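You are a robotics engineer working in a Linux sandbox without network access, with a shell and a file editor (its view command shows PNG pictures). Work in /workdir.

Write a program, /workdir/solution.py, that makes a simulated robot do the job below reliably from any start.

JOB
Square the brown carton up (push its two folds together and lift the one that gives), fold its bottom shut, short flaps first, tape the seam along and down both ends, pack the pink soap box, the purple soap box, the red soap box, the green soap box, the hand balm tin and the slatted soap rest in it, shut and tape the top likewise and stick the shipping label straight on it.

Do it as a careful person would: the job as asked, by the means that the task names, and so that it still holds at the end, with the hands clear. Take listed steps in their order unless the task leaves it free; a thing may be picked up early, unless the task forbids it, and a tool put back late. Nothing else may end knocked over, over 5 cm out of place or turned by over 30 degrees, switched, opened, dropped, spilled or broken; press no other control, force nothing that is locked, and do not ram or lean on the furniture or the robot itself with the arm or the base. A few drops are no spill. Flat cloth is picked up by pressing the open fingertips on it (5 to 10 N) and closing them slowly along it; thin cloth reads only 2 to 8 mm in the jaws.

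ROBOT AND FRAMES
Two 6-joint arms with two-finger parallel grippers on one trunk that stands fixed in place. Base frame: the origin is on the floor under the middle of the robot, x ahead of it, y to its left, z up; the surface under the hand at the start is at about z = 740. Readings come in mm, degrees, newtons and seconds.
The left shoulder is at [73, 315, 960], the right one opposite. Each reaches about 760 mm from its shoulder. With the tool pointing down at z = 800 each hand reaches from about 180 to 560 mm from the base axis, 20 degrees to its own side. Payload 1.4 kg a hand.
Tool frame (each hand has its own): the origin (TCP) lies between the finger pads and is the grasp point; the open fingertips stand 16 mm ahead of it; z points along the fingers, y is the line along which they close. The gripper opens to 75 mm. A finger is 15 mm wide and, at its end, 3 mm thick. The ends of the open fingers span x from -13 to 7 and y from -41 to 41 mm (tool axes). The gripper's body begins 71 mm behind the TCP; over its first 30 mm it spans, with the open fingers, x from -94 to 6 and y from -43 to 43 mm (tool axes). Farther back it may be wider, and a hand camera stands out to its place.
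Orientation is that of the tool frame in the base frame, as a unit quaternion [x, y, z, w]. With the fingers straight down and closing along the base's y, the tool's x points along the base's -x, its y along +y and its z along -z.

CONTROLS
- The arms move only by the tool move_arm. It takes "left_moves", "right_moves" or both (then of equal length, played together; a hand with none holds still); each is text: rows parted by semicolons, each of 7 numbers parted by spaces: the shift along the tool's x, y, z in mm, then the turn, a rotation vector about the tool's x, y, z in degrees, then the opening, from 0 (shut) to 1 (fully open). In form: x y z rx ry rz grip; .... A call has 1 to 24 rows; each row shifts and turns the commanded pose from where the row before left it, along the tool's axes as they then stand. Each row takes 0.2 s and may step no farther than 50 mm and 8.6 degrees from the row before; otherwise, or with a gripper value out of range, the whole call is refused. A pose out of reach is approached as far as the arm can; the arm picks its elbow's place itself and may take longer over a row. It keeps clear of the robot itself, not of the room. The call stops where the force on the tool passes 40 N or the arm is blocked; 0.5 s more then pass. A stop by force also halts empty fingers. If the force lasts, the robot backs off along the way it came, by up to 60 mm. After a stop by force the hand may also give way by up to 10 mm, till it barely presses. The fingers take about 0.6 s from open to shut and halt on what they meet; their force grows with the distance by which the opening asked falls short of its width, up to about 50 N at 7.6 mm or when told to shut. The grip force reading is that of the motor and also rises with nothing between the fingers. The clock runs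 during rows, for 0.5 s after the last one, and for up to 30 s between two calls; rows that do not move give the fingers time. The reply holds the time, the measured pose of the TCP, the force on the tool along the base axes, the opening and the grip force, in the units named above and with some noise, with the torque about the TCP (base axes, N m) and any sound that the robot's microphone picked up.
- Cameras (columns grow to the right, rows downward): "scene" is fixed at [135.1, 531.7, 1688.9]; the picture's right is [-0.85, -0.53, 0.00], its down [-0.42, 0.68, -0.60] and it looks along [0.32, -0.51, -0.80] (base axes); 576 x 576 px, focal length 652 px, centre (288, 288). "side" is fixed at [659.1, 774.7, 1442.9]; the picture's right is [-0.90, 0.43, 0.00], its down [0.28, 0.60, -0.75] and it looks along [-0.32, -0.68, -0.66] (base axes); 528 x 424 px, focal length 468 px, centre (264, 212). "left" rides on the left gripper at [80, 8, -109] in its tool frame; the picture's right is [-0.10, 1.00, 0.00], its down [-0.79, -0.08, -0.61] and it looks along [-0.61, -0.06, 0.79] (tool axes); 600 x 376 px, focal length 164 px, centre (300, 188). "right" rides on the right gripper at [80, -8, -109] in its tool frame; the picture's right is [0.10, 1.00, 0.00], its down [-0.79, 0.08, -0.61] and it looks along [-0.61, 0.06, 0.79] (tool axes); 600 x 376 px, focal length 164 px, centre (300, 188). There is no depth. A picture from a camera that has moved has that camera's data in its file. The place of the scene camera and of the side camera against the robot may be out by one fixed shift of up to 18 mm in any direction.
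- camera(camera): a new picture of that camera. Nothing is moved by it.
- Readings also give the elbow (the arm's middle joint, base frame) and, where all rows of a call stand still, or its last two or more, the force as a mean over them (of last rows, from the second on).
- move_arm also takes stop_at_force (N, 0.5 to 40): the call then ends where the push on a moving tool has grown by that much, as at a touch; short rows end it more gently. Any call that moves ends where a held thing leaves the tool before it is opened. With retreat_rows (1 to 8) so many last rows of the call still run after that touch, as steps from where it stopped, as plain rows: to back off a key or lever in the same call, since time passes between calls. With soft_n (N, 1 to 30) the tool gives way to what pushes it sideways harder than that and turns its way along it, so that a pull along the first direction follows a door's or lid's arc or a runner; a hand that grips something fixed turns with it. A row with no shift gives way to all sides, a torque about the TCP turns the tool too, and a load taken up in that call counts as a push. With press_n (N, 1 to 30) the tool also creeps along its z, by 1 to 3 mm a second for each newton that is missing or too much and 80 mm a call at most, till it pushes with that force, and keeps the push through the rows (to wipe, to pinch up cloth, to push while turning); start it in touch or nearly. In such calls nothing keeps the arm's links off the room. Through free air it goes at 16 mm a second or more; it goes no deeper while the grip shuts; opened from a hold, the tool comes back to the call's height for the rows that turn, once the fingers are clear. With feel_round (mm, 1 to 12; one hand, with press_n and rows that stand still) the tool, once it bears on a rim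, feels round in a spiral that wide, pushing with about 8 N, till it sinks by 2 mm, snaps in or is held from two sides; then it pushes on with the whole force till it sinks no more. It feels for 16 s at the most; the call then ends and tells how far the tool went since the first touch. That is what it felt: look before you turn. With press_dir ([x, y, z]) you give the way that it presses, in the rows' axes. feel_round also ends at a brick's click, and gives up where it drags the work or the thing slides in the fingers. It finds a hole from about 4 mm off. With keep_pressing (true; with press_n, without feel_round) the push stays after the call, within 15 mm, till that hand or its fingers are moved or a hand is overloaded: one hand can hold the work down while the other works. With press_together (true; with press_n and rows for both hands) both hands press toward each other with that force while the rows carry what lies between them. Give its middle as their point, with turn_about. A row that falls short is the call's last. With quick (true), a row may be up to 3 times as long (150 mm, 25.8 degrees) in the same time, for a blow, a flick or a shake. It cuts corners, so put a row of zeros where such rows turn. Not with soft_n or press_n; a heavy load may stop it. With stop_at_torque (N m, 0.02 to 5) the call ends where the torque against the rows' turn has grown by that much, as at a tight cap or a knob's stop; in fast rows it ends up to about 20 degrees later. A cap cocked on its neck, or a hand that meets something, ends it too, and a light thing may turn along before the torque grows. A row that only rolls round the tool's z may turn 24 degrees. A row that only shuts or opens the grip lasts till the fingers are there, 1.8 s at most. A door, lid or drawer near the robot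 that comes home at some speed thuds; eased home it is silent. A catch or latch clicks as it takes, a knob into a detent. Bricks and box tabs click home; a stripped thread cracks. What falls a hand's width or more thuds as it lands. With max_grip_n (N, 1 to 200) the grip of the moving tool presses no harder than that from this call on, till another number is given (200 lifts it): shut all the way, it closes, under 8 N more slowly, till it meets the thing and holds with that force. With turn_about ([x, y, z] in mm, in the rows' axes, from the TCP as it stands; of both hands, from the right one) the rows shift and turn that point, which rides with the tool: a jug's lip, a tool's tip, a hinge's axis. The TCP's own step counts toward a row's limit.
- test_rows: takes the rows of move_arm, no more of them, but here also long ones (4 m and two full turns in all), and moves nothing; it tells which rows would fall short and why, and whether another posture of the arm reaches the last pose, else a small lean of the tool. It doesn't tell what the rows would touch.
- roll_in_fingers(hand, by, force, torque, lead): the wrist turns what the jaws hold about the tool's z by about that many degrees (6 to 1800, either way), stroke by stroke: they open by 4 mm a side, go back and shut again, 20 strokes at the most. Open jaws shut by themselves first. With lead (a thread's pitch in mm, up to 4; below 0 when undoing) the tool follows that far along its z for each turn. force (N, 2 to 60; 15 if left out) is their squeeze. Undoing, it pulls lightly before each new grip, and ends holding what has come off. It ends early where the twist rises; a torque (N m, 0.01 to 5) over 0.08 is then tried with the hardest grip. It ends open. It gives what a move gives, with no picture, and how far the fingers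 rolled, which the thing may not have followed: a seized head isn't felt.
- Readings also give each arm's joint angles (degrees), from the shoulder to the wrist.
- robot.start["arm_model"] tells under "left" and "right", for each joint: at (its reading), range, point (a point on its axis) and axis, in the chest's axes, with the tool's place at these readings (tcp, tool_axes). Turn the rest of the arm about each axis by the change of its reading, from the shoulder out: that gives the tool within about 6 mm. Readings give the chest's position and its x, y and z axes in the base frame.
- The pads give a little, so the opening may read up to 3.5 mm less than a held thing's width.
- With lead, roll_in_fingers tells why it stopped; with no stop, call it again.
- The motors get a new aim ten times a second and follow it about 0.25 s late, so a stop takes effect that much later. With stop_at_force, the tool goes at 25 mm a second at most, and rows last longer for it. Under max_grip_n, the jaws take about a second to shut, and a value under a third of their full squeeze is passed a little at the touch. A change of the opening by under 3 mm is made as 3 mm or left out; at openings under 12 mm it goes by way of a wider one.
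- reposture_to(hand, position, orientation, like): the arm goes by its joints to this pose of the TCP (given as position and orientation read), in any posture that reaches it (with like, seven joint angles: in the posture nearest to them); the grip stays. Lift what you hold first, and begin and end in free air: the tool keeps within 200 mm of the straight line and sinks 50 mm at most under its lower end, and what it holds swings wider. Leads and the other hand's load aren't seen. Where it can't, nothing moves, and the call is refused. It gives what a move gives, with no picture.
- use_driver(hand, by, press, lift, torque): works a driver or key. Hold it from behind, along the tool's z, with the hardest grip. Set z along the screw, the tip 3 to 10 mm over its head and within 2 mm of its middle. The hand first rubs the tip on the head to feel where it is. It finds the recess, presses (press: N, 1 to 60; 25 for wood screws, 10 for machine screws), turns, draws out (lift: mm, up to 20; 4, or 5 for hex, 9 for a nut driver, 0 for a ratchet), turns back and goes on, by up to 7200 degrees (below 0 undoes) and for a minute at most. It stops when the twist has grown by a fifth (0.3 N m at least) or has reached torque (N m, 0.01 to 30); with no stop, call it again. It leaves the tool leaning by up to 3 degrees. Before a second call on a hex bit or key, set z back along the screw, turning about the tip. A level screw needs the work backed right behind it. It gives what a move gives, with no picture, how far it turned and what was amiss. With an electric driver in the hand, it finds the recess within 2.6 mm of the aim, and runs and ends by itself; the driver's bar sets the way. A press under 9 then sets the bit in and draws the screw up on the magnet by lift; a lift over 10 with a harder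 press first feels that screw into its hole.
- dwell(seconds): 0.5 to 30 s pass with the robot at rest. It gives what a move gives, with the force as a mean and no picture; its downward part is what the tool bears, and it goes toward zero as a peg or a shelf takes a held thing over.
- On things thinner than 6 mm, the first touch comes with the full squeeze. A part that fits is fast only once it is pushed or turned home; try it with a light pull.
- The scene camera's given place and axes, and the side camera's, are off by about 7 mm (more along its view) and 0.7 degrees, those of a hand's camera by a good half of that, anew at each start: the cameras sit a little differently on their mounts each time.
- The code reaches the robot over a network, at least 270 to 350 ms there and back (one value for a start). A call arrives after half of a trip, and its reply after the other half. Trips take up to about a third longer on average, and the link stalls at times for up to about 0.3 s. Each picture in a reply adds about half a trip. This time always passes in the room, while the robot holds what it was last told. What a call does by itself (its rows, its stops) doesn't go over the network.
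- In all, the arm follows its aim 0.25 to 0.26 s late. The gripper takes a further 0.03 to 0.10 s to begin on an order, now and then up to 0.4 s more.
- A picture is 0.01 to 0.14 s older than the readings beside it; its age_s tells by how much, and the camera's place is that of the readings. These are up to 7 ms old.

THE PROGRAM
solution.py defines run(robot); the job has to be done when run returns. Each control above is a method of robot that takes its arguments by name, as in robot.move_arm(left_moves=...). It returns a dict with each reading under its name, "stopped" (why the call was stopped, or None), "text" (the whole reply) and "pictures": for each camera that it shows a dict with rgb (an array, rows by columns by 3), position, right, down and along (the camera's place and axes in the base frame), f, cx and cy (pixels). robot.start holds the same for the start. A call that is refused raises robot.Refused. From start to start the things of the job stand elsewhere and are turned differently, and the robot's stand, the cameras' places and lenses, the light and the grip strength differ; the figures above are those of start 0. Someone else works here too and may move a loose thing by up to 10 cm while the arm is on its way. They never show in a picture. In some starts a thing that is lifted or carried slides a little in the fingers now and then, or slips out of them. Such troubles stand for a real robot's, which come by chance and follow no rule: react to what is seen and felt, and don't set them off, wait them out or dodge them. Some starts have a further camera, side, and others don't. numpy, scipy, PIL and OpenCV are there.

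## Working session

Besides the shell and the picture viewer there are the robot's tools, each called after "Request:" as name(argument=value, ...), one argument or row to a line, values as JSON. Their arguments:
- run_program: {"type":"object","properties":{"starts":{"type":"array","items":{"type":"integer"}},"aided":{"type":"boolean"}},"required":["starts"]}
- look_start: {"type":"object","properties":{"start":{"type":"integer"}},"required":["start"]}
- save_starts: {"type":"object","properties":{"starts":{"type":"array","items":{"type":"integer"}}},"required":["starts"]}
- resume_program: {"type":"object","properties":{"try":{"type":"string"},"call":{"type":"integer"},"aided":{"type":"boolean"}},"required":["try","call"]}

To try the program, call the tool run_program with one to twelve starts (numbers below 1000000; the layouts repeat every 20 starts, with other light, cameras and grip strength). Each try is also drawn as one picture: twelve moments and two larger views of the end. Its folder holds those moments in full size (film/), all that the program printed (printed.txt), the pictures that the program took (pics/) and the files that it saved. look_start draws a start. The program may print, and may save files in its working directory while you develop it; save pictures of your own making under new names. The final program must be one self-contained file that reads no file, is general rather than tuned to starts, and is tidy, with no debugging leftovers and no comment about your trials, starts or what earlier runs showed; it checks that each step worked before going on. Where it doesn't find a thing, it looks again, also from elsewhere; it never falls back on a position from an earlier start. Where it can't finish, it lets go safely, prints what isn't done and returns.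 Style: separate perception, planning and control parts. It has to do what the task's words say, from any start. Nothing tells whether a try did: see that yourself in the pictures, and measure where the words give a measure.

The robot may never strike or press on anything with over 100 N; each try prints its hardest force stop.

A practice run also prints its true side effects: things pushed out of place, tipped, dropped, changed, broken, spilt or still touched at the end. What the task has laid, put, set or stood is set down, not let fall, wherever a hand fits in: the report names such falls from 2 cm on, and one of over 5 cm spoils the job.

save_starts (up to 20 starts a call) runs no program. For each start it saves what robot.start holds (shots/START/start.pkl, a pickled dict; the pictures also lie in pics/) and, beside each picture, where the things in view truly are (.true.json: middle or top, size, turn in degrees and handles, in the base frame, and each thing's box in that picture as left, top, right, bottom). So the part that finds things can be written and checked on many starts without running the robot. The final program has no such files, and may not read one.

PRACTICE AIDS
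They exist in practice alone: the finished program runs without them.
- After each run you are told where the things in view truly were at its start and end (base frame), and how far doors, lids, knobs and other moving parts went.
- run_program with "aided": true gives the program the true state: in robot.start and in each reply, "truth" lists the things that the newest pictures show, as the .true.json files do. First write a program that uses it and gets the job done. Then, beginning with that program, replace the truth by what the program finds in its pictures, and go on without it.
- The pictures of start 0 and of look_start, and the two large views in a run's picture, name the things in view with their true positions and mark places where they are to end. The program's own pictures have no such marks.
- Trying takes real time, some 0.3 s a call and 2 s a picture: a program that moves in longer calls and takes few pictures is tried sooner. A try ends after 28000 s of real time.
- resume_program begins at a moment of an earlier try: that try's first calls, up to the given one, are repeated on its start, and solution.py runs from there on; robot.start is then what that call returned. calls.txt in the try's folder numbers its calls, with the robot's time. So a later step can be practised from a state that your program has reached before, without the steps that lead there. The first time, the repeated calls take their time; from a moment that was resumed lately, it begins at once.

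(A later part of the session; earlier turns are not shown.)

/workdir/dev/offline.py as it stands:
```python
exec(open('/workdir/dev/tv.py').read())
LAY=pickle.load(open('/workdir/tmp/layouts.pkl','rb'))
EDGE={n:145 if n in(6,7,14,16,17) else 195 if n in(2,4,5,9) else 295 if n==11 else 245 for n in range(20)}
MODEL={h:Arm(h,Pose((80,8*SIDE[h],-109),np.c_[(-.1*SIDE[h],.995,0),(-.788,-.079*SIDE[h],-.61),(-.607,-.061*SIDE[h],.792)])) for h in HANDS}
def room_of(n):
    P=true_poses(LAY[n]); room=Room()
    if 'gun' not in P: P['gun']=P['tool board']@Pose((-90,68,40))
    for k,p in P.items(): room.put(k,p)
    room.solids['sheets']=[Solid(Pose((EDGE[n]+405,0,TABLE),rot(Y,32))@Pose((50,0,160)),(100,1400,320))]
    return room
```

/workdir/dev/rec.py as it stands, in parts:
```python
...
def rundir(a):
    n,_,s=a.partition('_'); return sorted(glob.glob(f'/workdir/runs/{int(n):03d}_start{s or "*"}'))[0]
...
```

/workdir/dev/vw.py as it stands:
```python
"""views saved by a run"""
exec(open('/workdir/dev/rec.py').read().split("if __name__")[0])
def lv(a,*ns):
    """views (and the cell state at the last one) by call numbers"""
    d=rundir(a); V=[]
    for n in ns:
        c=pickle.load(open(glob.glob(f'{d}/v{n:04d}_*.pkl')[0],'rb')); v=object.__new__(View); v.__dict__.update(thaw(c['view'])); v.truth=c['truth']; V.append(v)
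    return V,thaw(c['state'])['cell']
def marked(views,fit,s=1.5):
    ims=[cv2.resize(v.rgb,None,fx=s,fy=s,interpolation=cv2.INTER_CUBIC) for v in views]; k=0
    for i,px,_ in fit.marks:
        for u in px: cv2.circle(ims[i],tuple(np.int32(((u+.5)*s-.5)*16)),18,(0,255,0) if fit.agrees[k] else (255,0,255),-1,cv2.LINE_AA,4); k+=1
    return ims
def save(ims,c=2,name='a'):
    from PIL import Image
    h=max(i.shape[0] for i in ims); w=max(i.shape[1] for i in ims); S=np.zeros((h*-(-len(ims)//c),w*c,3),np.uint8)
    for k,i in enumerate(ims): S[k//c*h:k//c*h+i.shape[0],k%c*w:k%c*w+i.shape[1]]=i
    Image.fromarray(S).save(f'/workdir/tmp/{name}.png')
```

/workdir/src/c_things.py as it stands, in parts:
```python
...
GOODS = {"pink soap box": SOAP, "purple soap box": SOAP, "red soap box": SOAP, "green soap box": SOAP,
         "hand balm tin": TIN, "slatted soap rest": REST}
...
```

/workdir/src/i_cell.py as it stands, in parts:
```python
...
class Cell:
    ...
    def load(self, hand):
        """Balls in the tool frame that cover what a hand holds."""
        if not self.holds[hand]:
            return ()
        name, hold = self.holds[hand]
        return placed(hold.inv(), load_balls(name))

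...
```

```bash
cd /workdir && ./lg 84 45 "== 12" | grep -v "^ standing\|TRUE  " | cut -c1-260 | head -70;  ./lg 84 55 "== 18" | grep -v "^ standing\|TRUE  " | cut -c1-260 | head -50; ./lg 84 66 "== 12" | grep -v "^ standing\|TRUE  " | cut -c1-200 | head -50
```

```text
#### 084_start45
== 12 find_goods [321] t=613.3 real 783
 pink soap box (398,352,-85.9) sure 0.53 err [-4 58.9 -1.9] z26
 pink soap box (403,294,-84.2) sure 0.98 err [0.5 0.6 -0.2] z26
 purple soap box (492,298,-86.4) sure 0.98 err [-0.3 1.4 -0.4] z26
 red soap box (398,406,-88.5) sure 0.89 err [1.3 0.1 -0.5] z26
 green soap box (488,410,-90.6) sure 0.99 err [0.5 0.1 -0.6] z26
 hand balm tin (391,506,-87.5) sure 0.74 err [0.2 0.1 -0.5] z23
 slatted soap rest (484,526,-87.5) sure 0.93 err [2.1 -0.4 -0.5] z20
== 13 pack the pink soap box [329] t=629.7 real 802
 pick pink soap box 0.72
 pink soap box (402,293,-84.8) sure 0.99 err [0.3 0.5 -0.8] z26
 TEXT[337] ['stopped in row 10 (left hand): the held thing left the tool; the commanded pose is now the measured one']
!! [337] Trouble('a move ended early (stopped in row 10 (left hand): the held thing left the tool; the commanded pose is now the measured one)') ['step:2308', 'pack:2296', 'travel:1557', 'go:1472']
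 [338] TRUE trouble (391,19,-29.1) z52 up[57 0 -0.1] flaps 0 1 1 1 shear 87.6
!! [342] Trouble('the pink soap box slipped away') ['free_hands:2419', 'put_aside:2268']
 [343] TRUE trouble (392,19,-29.3) z52 up[57 0 0.2] flaps 0 1 1 1 shear 87.6
 pink soap box (410,275,-94.9) sure 0.20 err [-19.7 2 55.1] z38
 pink soap box (442,271,-92.9) sure 0.58 err [12.4 -2 57.1] z38
 [354] TRUE (391,19,-29.1) z52 up[57 0 -0.1] flaps 0 1 1 1 shear 87.6
 pick pink soap box -0.69
!! [355] Trouble('the pink soap box is out of reach') ['step:2308', 'pack:2295']
 [356] TRUE trouble (391,19,-29.1) z52 up[57 0 -0.1] flaps 0 1 1 1 shear 87.6
 pink soap box (429,271,-92.5) sure 0.34 err [-0.6 -1.8 57.5] z38
 pink soap box (429,272,-92.7) sure 0.39 err [-0.6 -1.5 57.3] z38
 pink soap box (441,276,-92.2) sure 0.42 err [10.5 2.7 57.8] z38
 pink soap box (440,268,-91.8) sure 0.45 err [10.3 -5 58.2] z38
 pink soap box (439,271,-97.5) sure 0.29 err [8.8 -1.5 52.5] z38
 pink soap box (435,273,-91.9) sure 0.36 err [5.3 -0.4 58.1] z38
!! [364] Trouble("the pink soap box can't be found") ['look_for_thing:1626']
 [365] TRUE trouble (392,18,-29.1) z52 up[57 -0.1 0.1] flaps 0 ? ? 1 shear None
!! GAVE UP
 gun (251,-302,-75.3) sure 0.68 err [-0.1 0.9 -0.3] z40
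 gun (330,-280,-10.4) sure 0.71 err [-1.6 0.8 -0.4] z40
#### 084_start55
== 18 pack the slatted soap rest [424] t=843.4 real 1028
 pick slatted soap rest 1.00
 slatted soap rest (550,486,-80.9) sure 0.57 err [-0.9 0.3 0.1] z20
 TEXT[432] ['stopped in row 3 (left hand): the held thing left the tool; the commanded pose is now the measured one']
!! [432] Trouble('a move ended early (stopped in row 3 (left hand): the held thing left the tool; the commanded pose is now the measured one)') ['step:2308', 'pack:2295', 'take_for_packing:2282', 'pick_up:2251', 'go:1472
 [433] TRUE trouble (357,12,-29.1) z52 up[57 0 -0.2] flaps -0 0 1 0 shear 87.6
!! [438] Trouble('the slatted soap rest slipped away') ['free_hands:2419', 'put_aside:2268']
 [439] TRUE trouble (357,12,-29.1) z52 up[57 0 -0.2] flaps -0 0 1 0 shear 87.6
 slatted soap rest (470,508,-171.0) sure 0.21 err [-79.2 22.3 89 ] z20
 slatted soap rest (454,506,-171.2) sure 0.15 err [-95.1 19.7 88.8] z20
 slatted soap rest (473,650,179.6) sure 0.12 err [-76.1 164.2 79.6] z20
 slatted soap rest (467,506,-171.4) sure 0.17 err [-81.8 19.9 88.6] z20
 slatted soap rest (462,509,-172.1) sure 0.18 err [-87.2 22.8 87.9] z20
 slatted soap rest (461,655,179.6) sure 0.13 err [-87.6 169.3 79.6] z20
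!! [450] Trouble("the slatted soap rest can't be found") ['look_for_thing:1626']
 [451] TRUE trouble (356,12,-29.1) z52 up[57 0.3 -0.1] flaps ? 0 1 ? shear 87.6
 slatted soap rest (470,508,-171.2) sure 0.22 err [-79 22.2 88.8] z20
 slatted soap rest (454,506,-171.2) sure 0.15 err [-95 19.6 88.8] z20
 slatted soap rest (481,507,-171.1) sure 0.10 err [-68 20.7 88.9] z20
 slatted soap rest (468,505,-171.2) sure 0.15 err [-81.4 18.6 88.8] z20
 slatted soap rest (461,505,-171.2) sure 0.21 err [-88.4 19.1 88.8] z20
 slatted soap rest (466,655,179.8) sure 0.13 err [-83.1 169 79.8] z20
!! [458] Trouble("the slatted soap rest can't be found") ['look_for_thing:1626']
 [459] TRUE trouble (356,12,-29.1) z52 up[57 0.3 -0.1] flaps ? 0 1 ? shear 87.6
!! GAVE UP
 gun (320,-338,-94.5) sure 0.70 err [0.1 -3 -0.5] z40
 gun (378,-326,-9.9) sure 0.70 err [-1.2 -1.9 0.1] z40
#### 084_start66
== 12 find_goods [307] t=586.6 real 758
 pink soap box (260,389,-11.5) sure 0.66 err [-1.5 -0.8 0.5] z26
 purple soap box (237,302,-13.2) sure 0.99 err [-1.2 -0.7 0.8] z26
 red soap box (369,361,-15.7) sure 0.97 err [-0.8 -0.5 0.3] z26
 green soap box (347,274,-17.6) sure 0.93 err [-0.4 -0.5 0.4] z26
 hand balm tin (466,338,-14.4) sure 1.00 err [-1.2 -0.4 0.6] z23
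 slatted soap rest (459,243,-14.0) sure 1.00 err [-0.3 -2.2 1 ] z20
== 13 pack the pink soap box [313] t=600.3 real 774
 pick pink soap box 0.72
 pink soap box (360,323,0.8) sure 0.27 err [99.2 -67.5 12.8] z26
 pink soap box (359,322,-0.4) sure 0.27 err [98 -67.5 11.6] z26
!! [317] Trouble('the pink soap box has been moved') ['step:2308', 'pack:2295', 'take_for_packing:2282', 'pick_up:2248', 'lower_fingers:2017', 'look:2244']
 [318] TRUE trouble (375,16,-29.2) z52 up[57 0.1 -0.1] flaps 0 0 1 ? shear 87.6
 pink soap box (259,389,-11.4) sure 1.00 err [-1.8 -0.6 0.6] z26
 [328] TRUE (375,16,-29.4) z52 up[57 0 -0.2] flaps 0 0 1 0 shear 87.6
 pick pink soap box 0.99
 pink soap box (359,321,-5.1) sure 0.20 err [98.3 -68.7 6.9] z26
 pink soap box (359,323,-6.1) sure 0.20 err [97.9 -67.2 5.9] z26
!! [332] Trouble('the pink soap box has been moved') ['step:2308', 'pack:2295', 'take_for_packing:2282', 'pick_up:2248', 'lower_fingers:2017', 'look:2244']
 [333] TRUE trouble (375,16,-29.2) z52 up[57 0.1 -0.1] flaps 0 0 1 ? shear 87.6
 pink soap box (259,390,-11.2) sure 1.00 err [-2.1 -0.3 0.8] z26
 [343] TRUE (375,16,-29.4) z52 up[57 0 -0.2] flaps 0 0 1 0 shear 87.6
 pick pink soap box 1.00
 pink soap box (358,321,-5.1) sure 0.20 err [96.8 -68.5 6.9] z26
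 pink soap box (391,397,-24.2) sure 0.13 err [130.2 7.1 -12.2] z26
!! [347] Trouble('the pink soap box has been moved') ['step:2308', 'pack:2295', 'take_for_packing:2282', 'pick_up:2248', 'lower_fingers:2017', 'look:2244']
 [348] TRUE trouble (375,16,-29.2) z52 up[57 0.1 -0.1] flaps 0 0 1 ? shear 87.6
 pink soap box (259,389,-11.4) sure 1.00 err [-1.9 -0.6 0.6] z26
 [358] TRUE (375,16,-29.4) z52 up[57 0 -0.2] flaps 0 0 1 0 shear 87.6
 pick pink soap box 0.99
 pink soap box (366,308,17.8) sure 0.13 err [105.3 -82.4 29.8] z26
 pink soap box (391,396,-24.8) sure 0.00 err [129.5 6.1 -12.8] z26
!! [362] Trouble('the pink soap box has been moved') ['step:2308', 'pack:2295', 'take_for_packing:2282', 'pick_up:2248', 'lower_fingers:2017', 'look:2244']
 [363] TRUE trouble (375,16,-29.2) z52 up[57 0.1 -0.1] flaps 0 0 1 ? shear 87.6
!! GAVE UP
 gun (272,-389,-92.7) sure 0.79 err [0.8 -1.4 1.3] z40
 gun (276,-391,19.3) sure 0.77 err [2 -0.5 0.3] z40
```

```bash
cd /workdir && ls runs/084_start66 | grep -E "^v03[0-3]"; ls runs/084_start45 | grep -E "^v03[2-6]" | tr '\n' ' '; ls runs/084_start55 | grep -E "^v04[2-5]" | tr '\n' ' '; python3 dev/rec.py 84_45 330 342 l | cut -c1-200; python3 dev/rec.py 84_55 425 438 l | cut -c1-200; grep -n "gun left\|held thing" runs/084_start61/log.txt | cut -c1-250
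```

```text
v0305_l.pkl
v0306_r.pkl
v0310_l.pkl
v0312_l.pkl
v0317_l.pkl
v0324_l.pkl
v0327_l.pkl
v0328_r.pkl
v0332_l.pkl
v0339_l.pkl
v0320_r.pkl v0324_l.pkl v0326_l.pkl v0328_l.pkl v0333_l.pkl v0350_l.pkl v0353_l.pkl v0354_r.pkl v0360_l.pkl v0362_l.pkl v0364_l.pkl v0368_r.pkl v0421_l.pkl v0423_l.pkl v0429_l.pkl v0446_l.pkl v0448_l.pkl v0450_l.pkl v0454_l.pkl v0456_l.pkl v0458_l.pkl 330 l t633.4 [446.  396.6 111.7] aim+ [ 2.5 -1.5  0.5] F [ 0.7  0.4 -1. ] w 0.0 
331 l t635.8 [402.6 287.4  91.1] aim+ [ 0.7 -1.7 -0.5] F [ 3.4  2.6 -0.2] w 72.0 
332 l t637.0 [402.8 287.8  55.7] aim+ [ 0.5 -2.1 -1. ] F [0.8 1.  1.2] w 72.0 
334 l t639.9 [402.9 284.6  21.5] aim+ [ 0.6 -1.1 -1.8] F [-0.8  0.3  1.1] w 72.0 
335 l t642.8 [402.6 284.2  20.5] aim+ [ 1.  -0.8 -0.8] F [-0.3  0.1  0.9] w 54.0 
336 l t644.5 [402.2 286.2  80.2] aim+ [ 0.9 -0.7  0.5] F [ 1.9  0.3 -2. ] w 54.0 
337 l t647.5 [485.8 247.1 281.9] aim+ [ -43.8 -177.5   20.1] F [0.9 0.6 0.2] w 37.9 stopped in row 10 (left hand): the held 
339 l t649.5 [485.3 246.7 322.1] aim+ [ 0.5  0.3 -0.2] F [-2.8  0.8 -2.1] w 5.8 
340 l t652.6 [303.4 292.7  80.9] aim+ [ 0.6  0.4 -1.2] F [ 1.6  0.5 -0.4] w 0.0 
341 l t654.0 [304.1 294.2  22.6] aim+ [-0.1 -1.1 -0.9] F [ 0.2 -1.4  1. ] w 0.0 
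342 l t655.2 [304.5 293.6   9. ] aim+ [-0.5 -0.5  0.7] F [-0.9 -0.6  0.7] w 0.0 
425 l t847.1 [285.6   5.9 244.4] aim+ [0.7 1.4 3.5] F [ 1.  -0.6  0.1] w 0.0 
426 l t852.8 [556.6 369.6 121.2] aim+ [0.7 2.1 5.4] F [-5.1 -0.1 -0.7] w 72.2 
427 l t854.4 [545.9 488.1  88.5] aim+ [2.9 4.6 2.3] F [1.2 0.4 1. ] w 72.2 
428 l t855.6 [545.6 490.   51.9] aim+ [3.2 2.7 2.8] F [ 0.9 -0.7  1. ] w 72.2 
430 l t859.0 [548.9 494.5  20. ] aim+ [3.2 2.4 3.5] F [-2.4 -0.1 -0.6] w 72.2 
431 l t862.1 [549.3 494.8  19.5] aim+ [2.8 2.1 4.1] F [1.9 0.8 0.3] w 52.2 
432 l t864.4 [546.5 492.9  76.3] aim+ [2.4 1.4 4.5] F [-1.1  0.2  0.3] w 32.5 stopped in row 3 (left hand): the held t
434 l t866.5 [545.7 493.4 114.6] aim+ [ 0.9 -0.5  1.7] F [ 3.   1.3 -0.6] w 0.0 
435 l t872.4 [543.3 578.1  80.9] aim+ [-0.2 -0.6  0.5] F [5.7 3.9 0.9] w 0.0 
436 l t874.0 [547.8 601.5  80.6] aim+ [ 0.3 -1.4 -0.8] F [1.7 0.8 0.3] w 0.0 
437 l t875.5 [547.7 600.9  21.8] aim+ [ 0.4 -0.8 -0. ] F [-1.7 -0.3  1.9] w 0.0 
438 l t876.9 [547.1 600.5   9.9] aim+ [ 0.9 -0.5 -0.1] F [-3.  -2.3  1. ] w 0.0 
70:   TEXT[175] ['stopped in row 7 (right hand): the held thing left the tool; the commanded pose is now the measured one']
71:!! [175] Trouble('a move ended early (stopped in row 7 (right hand): the held thing left the tool; the commanded pose is now the measured one)') ['fetch_gun:2041', 'take_gun:2009', 'go:1472']
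```

```bash
cd /workdir && cat > tmp/v1.py <<'E'
exec(open('/workdir/dev/vw.py').read())
ims=[]
for a,n in (('84_66',317),('84_66',332),('84_45',350),('84_55',446)):
    V,c=lv(a,n); v=V[0]; im=v.rgb.copy(); im[v.hidden>0]=(im[v.hidden>0]*.6+np.array([0,0,90])).astype(np.uint8); ims.append(im)
save(ims)
E
python3 tmp/v1.py; grep -h "^left_gripper\|^right_gripper" /dev/null; python3 - <<'E'
exec(open('/workdir/dev/rec.py').read().split("if __name__")[0])
for a,lo,hi,h in (('84_45',335,339,'left'),('84_55',431,434,'left'),('84_61',171,178,'right')):
    f=open(rundir(a)+'/rec.pkl','rb')
    while 1:
        try:r=pickle.load(f)
        except EOFError:break
        if lo<=r['n']<=hi: print(a,r['n'],r['time_s'],r[h+'_position'],r[h+'_gripper_width'],r[h+'_gripper_force'],[l for l in r['text'].split('\n') if l.startswith('heard')])
E
```

```text
84_45 335 642.8 [400.7, 293.6, 777.5] 54.0 12.7 []
84_45 336 644.5 [400.4, 295.6, 837.1] 54.0 12.3 []
84_45 337 647.5 [478.2, 254.7, 1035.9] 37.9 0.1 []
84_45 339 649.5 [477.7, 254.4, 1076.1] 5.8 0.0 []
84_55 431 862.1 [550.3, 483.9, 772.4] 52.2 9.3 []
84_55 432 864.4 [547.3, 481.9, 829.3] 32.5 0.1 []
84_55 434 866.5 [546.4, 482.4, 867.6] 0.0 0.9 []
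84_61 172 346.0 [421.6, -344.8, 819.3] 64.8 0.0 []
84_61 173 348.9 [418.9, -345.7, 778.3] 64.8 0.1 []
84_61 174 350.3 [418.7, -345.9, 778.2] 21.9 53.1 []
84_61 175 352.5 [425.9, -345.4, 872.6] 0.0 40.6 []
84_61 177 354.3 [426.0, -345.6, 872.2] 30.0 0.0 []
84_61 178 358.4 [426.0, -345.6, 872.2] 30.0 0.1 []
```

View /workdir/tmp/a.png

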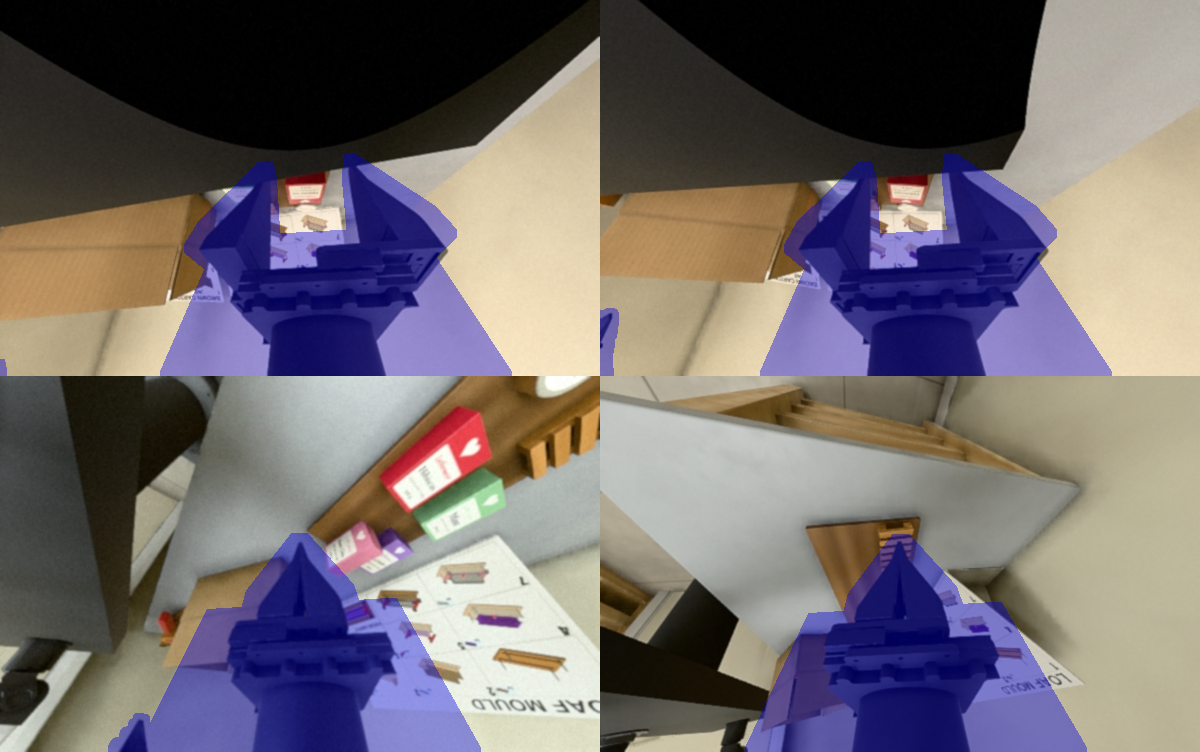

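```bash
cd /workdir && grep -H "has been moved\|left the tool" runs/07[6-9]*/log.txt runs/08[0-4]*/log.txt | grep '!!' | sed 's/runs.//; s/.log.txt//' | cut -c1-150; cat > tmp/mv.py <<'E'
exec(open('/workdir/dev/rec.py').read().split("if __name__")[0])
import sys
for d in sorted(glob.glob('runs/08[04]_*')):
    last={}
    for f in sorted(glob.glob(d+'/v0*.pkl')):
        c=pickle.load(open(f,'rb'))
        for k,t in c['truth'].items():
            if k in GOODS or k in('red tape gun','shipping label','order board','label feeder','brown carton'):
                p=np.array(t['centre'])
                if k in last and np.linalg.norm(p-last[k][0])>15:
                    own=(k in c['step']) or (k=='brown carton' and c['step'] in('square_up','stand_up','turn_to_tape','turn_on_end','turn_top_up','move_to_fold','turn_to_label')) or (k=='red tape gun' and c['step'] in('fetch_gun','tape_seam','return_gun')) or k=='shipping label' and c['step']=='stick_label'
                    if k in GOODS: own=abs(p[1])<130
                    if not own and not (k=='red tape gun'): print(d[5:],f[-11:-4],c['step'],k,last[k],p)
                last[k]=(p,f[-11:-4])
E
python3 tmp/mv.py 2>&1 | cut -c1-170 | head -40
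```

```text
078_start3:!! [101] the carton has been moved ['overbend_short_flaps:1800', 'push_short_flaps:1776', 'push_flaps:1762']
078_start3:!! [114] the carton has been moved ['overbend_short_flaps:1800', 'push_short_flaps:1776', 'push_flaps:1762']
078_start3:!! [125] the carton has been moved ['overbend_short_flaps:1800', 'push_short_flaps:1776', 'push_flaps:1762']
078_start3:!! [136] the carton has been moved ['overbend_short_flaps:1800', 'push_short_flaps:1776', 'push_flaps:1762']
078_start37:!! [270] the carton has been moved ['turn_top_up:2038', 'roll_over:2015']
078_start37:!! [285] the carton has been moved ['turn_top_up:2038', 'roll_over:2015']
078_start37:!! [300] the carton has been moved ['turn_top_up:2038', 'roll_over:2015']
078_start37:!! [315] the carton has been moved ['turn_top_up:2038', 'roll_over:2015']
079_start4:!! [227] the gun has been moved ['free_hands:2208', 'lay_gun:1923']
079_start4:!! [249] the gun has been moved ['tape_seam:1989', 'take_gun:1891']
080_start40:!! [77] the carton has been moved ['stand_up:1774']
080_start42:!! [378] the slatted soap rest has been moved ['step:2161', 'pack:2153', 'pick_up:2117', 'lower_fingers:1942', 'look:2113']
080_start44:!! [326] the purple soap box has been moved ['step:2161', 'pack:2153', 'pick_up:2117', 'lower_fingers:1942', 'look:2113']
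080_start44:!! [340] the purple soap box has been moved ['step:2161', 'pack:2153', 'pick_up:2117', 'lower_fingers:1942', 'look:2113']
080_start44:!! [355] the purple soap box has been moved ['step:2161', 'pack:2153', 'pick_up:2117', 'lower_fingers:1942', 'look:2113']
080_start44:!! [370] the purple soap box has been moved ['step:2161', 'pack:2153', 'pick_up:2117', 'lower_fingers:1942', 'look:2113']
080_start45:!! [388] the purple soap box has been moved ['step:2161', 'pack:2153', 'pick_up:2117', 'lower_fingers:1942', 'look:2113']
080_start45:!! [446] the hand balm tin has been moved ['step:2161', 'pack:2149', 'pick_up:2117', 'lower_fingers:1942', 'look:2113']
084_start44:!! [335] Trouble('the pink soap box has been moved') ['step:2308', 'pack:2295', 'take_for_packing:2282', 'pick_up:2248', 'lower_fingers:20
084_start44:!! [404] Trouble('the green soap box has been moved') ['step:2308', 'pack:2295', 'take_for_packing:2282', 'pick_up:2248', 'lower_fingers:2
084_start45:!! [337] Trouble('a move ended early (stopped in row 10 (left hand): the held thing left the tool; the commanded pose is now the measured 
084_start55:!! [432] Trouble('a move ended early (stopped in row 3 (left hand): the held thing left the tool; the commanded pose is now the measured o
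084_start61:!! [175] Trouble('a move ended early (stopped in row 7 (right hand): the held thing left the tool; the commanded pose is now the measured 
084_start66:!! [317] Trouble('the pink soap box has been moved') ['step:2308', 'pack:2295', 'take_for_packing:2282', 'pick_up:2248', 'lower_fingers:20
084_start66:!! [332] Trouble('the pink soap box has been moved') ['step:2308', 'pack:2295', 'take_for_packing:2282', 'pick_up:2248', 'lower_fingers:20
084_start66:!! [347] Trouble('the pink soap box has been moved') ['step:2308', 'pack:2295', 'take_for_packing:2282', 'pick_up:2248', 'lower_fingers:20
084_start66:!! [362] Trouble('the pink soap box has been moved') ['step:2308', 'pack:2295', 'take_for_packing:2282', 'pick_up:2248', 'lower_fingers:20
080_start40 v0242_r tape_seam brown carton (array([393., -98., 871.]), 'v0196_r') [270.  17. 871.]
080_start42 v0321_l pack the purple soap box purple soap box (array([437., 245., 766.]), 'v0309_l') [305. 422. 755.]
080_start42 v0378_l pack the slatted soap rest slatted soap rest (array([555., 441., 760.]), 'v0373_l') [496. 413. 760.]
080_start44 v0311_l pack the pink soap box pink soap box (array([503., 585., 766.]), 'v0300_l') [330. 511. 755.]
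080_start45 v0230_r tape_seam brown carton (array([380., -97., 871.]), 'v0184_r') [357. -85. 871.]
080_start45 v0388_l pack the purple soap box purple soap box (array([492., 297., 766.]), 'v0384_l') [425. 290. 766.]
080_start47 v0316_l pack the pink soap box pink soap box (array([250., 331., 766.]), 'v0305_l') [299. 450. 755.]
080_start47 v0341_l pack the purple soap box purple soap box (array([264., 242., 766.]), 'v0330_l') [299. 449. 755.]
080_start55 v0314_l pack the purple soap box brown carton (array([284.,  53., 792.]), 'v0307_l') [459.  58. 792.]
080_start55 v0317_l pack the purple soap box brown carton (array([459.,  58., 792.]), 'v0314_l') [453.  39. 792.]
080_start56 v0315_l pack the pink soap box pink soap box (array([281., 357., 766.]), 'v0304_l') [334. 446. 755.]
080_start56 v0341_l pack the purple soap box purple soap box (array([258., 270., 766.]), 'v0330_l') [334. 446. 755.]
080_start57 v0316_l pack the pink soap box pink soap box (array([263., 332., 766.]), 'v0305_l') [302. 444. 755.]
080_start57 v0342_l pack the purple soap box purple soap box (array([266., 242., 766.]), 'v0331_l') [302. 444. 755.]
084_start44 v0404_l pack the green soap box green soap box (array([452., 450., 766.]), 'v0399_l') [514. 456. 766.]
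084_start44 v0602_r tape_seam brown carton (array([403., -97., 792.]), 'v0554_l') [440. -92. 792.]
084_start44 v0669_r tape_seam brown carton (array([440., -92., 792.]), 'v0620_l') [484. -79. 792.]
084_start45 v0350_l pack the pink soap box pink soap box (array([402., 293., 766.]), 'v0333_l') [430. 273. 778.]
```

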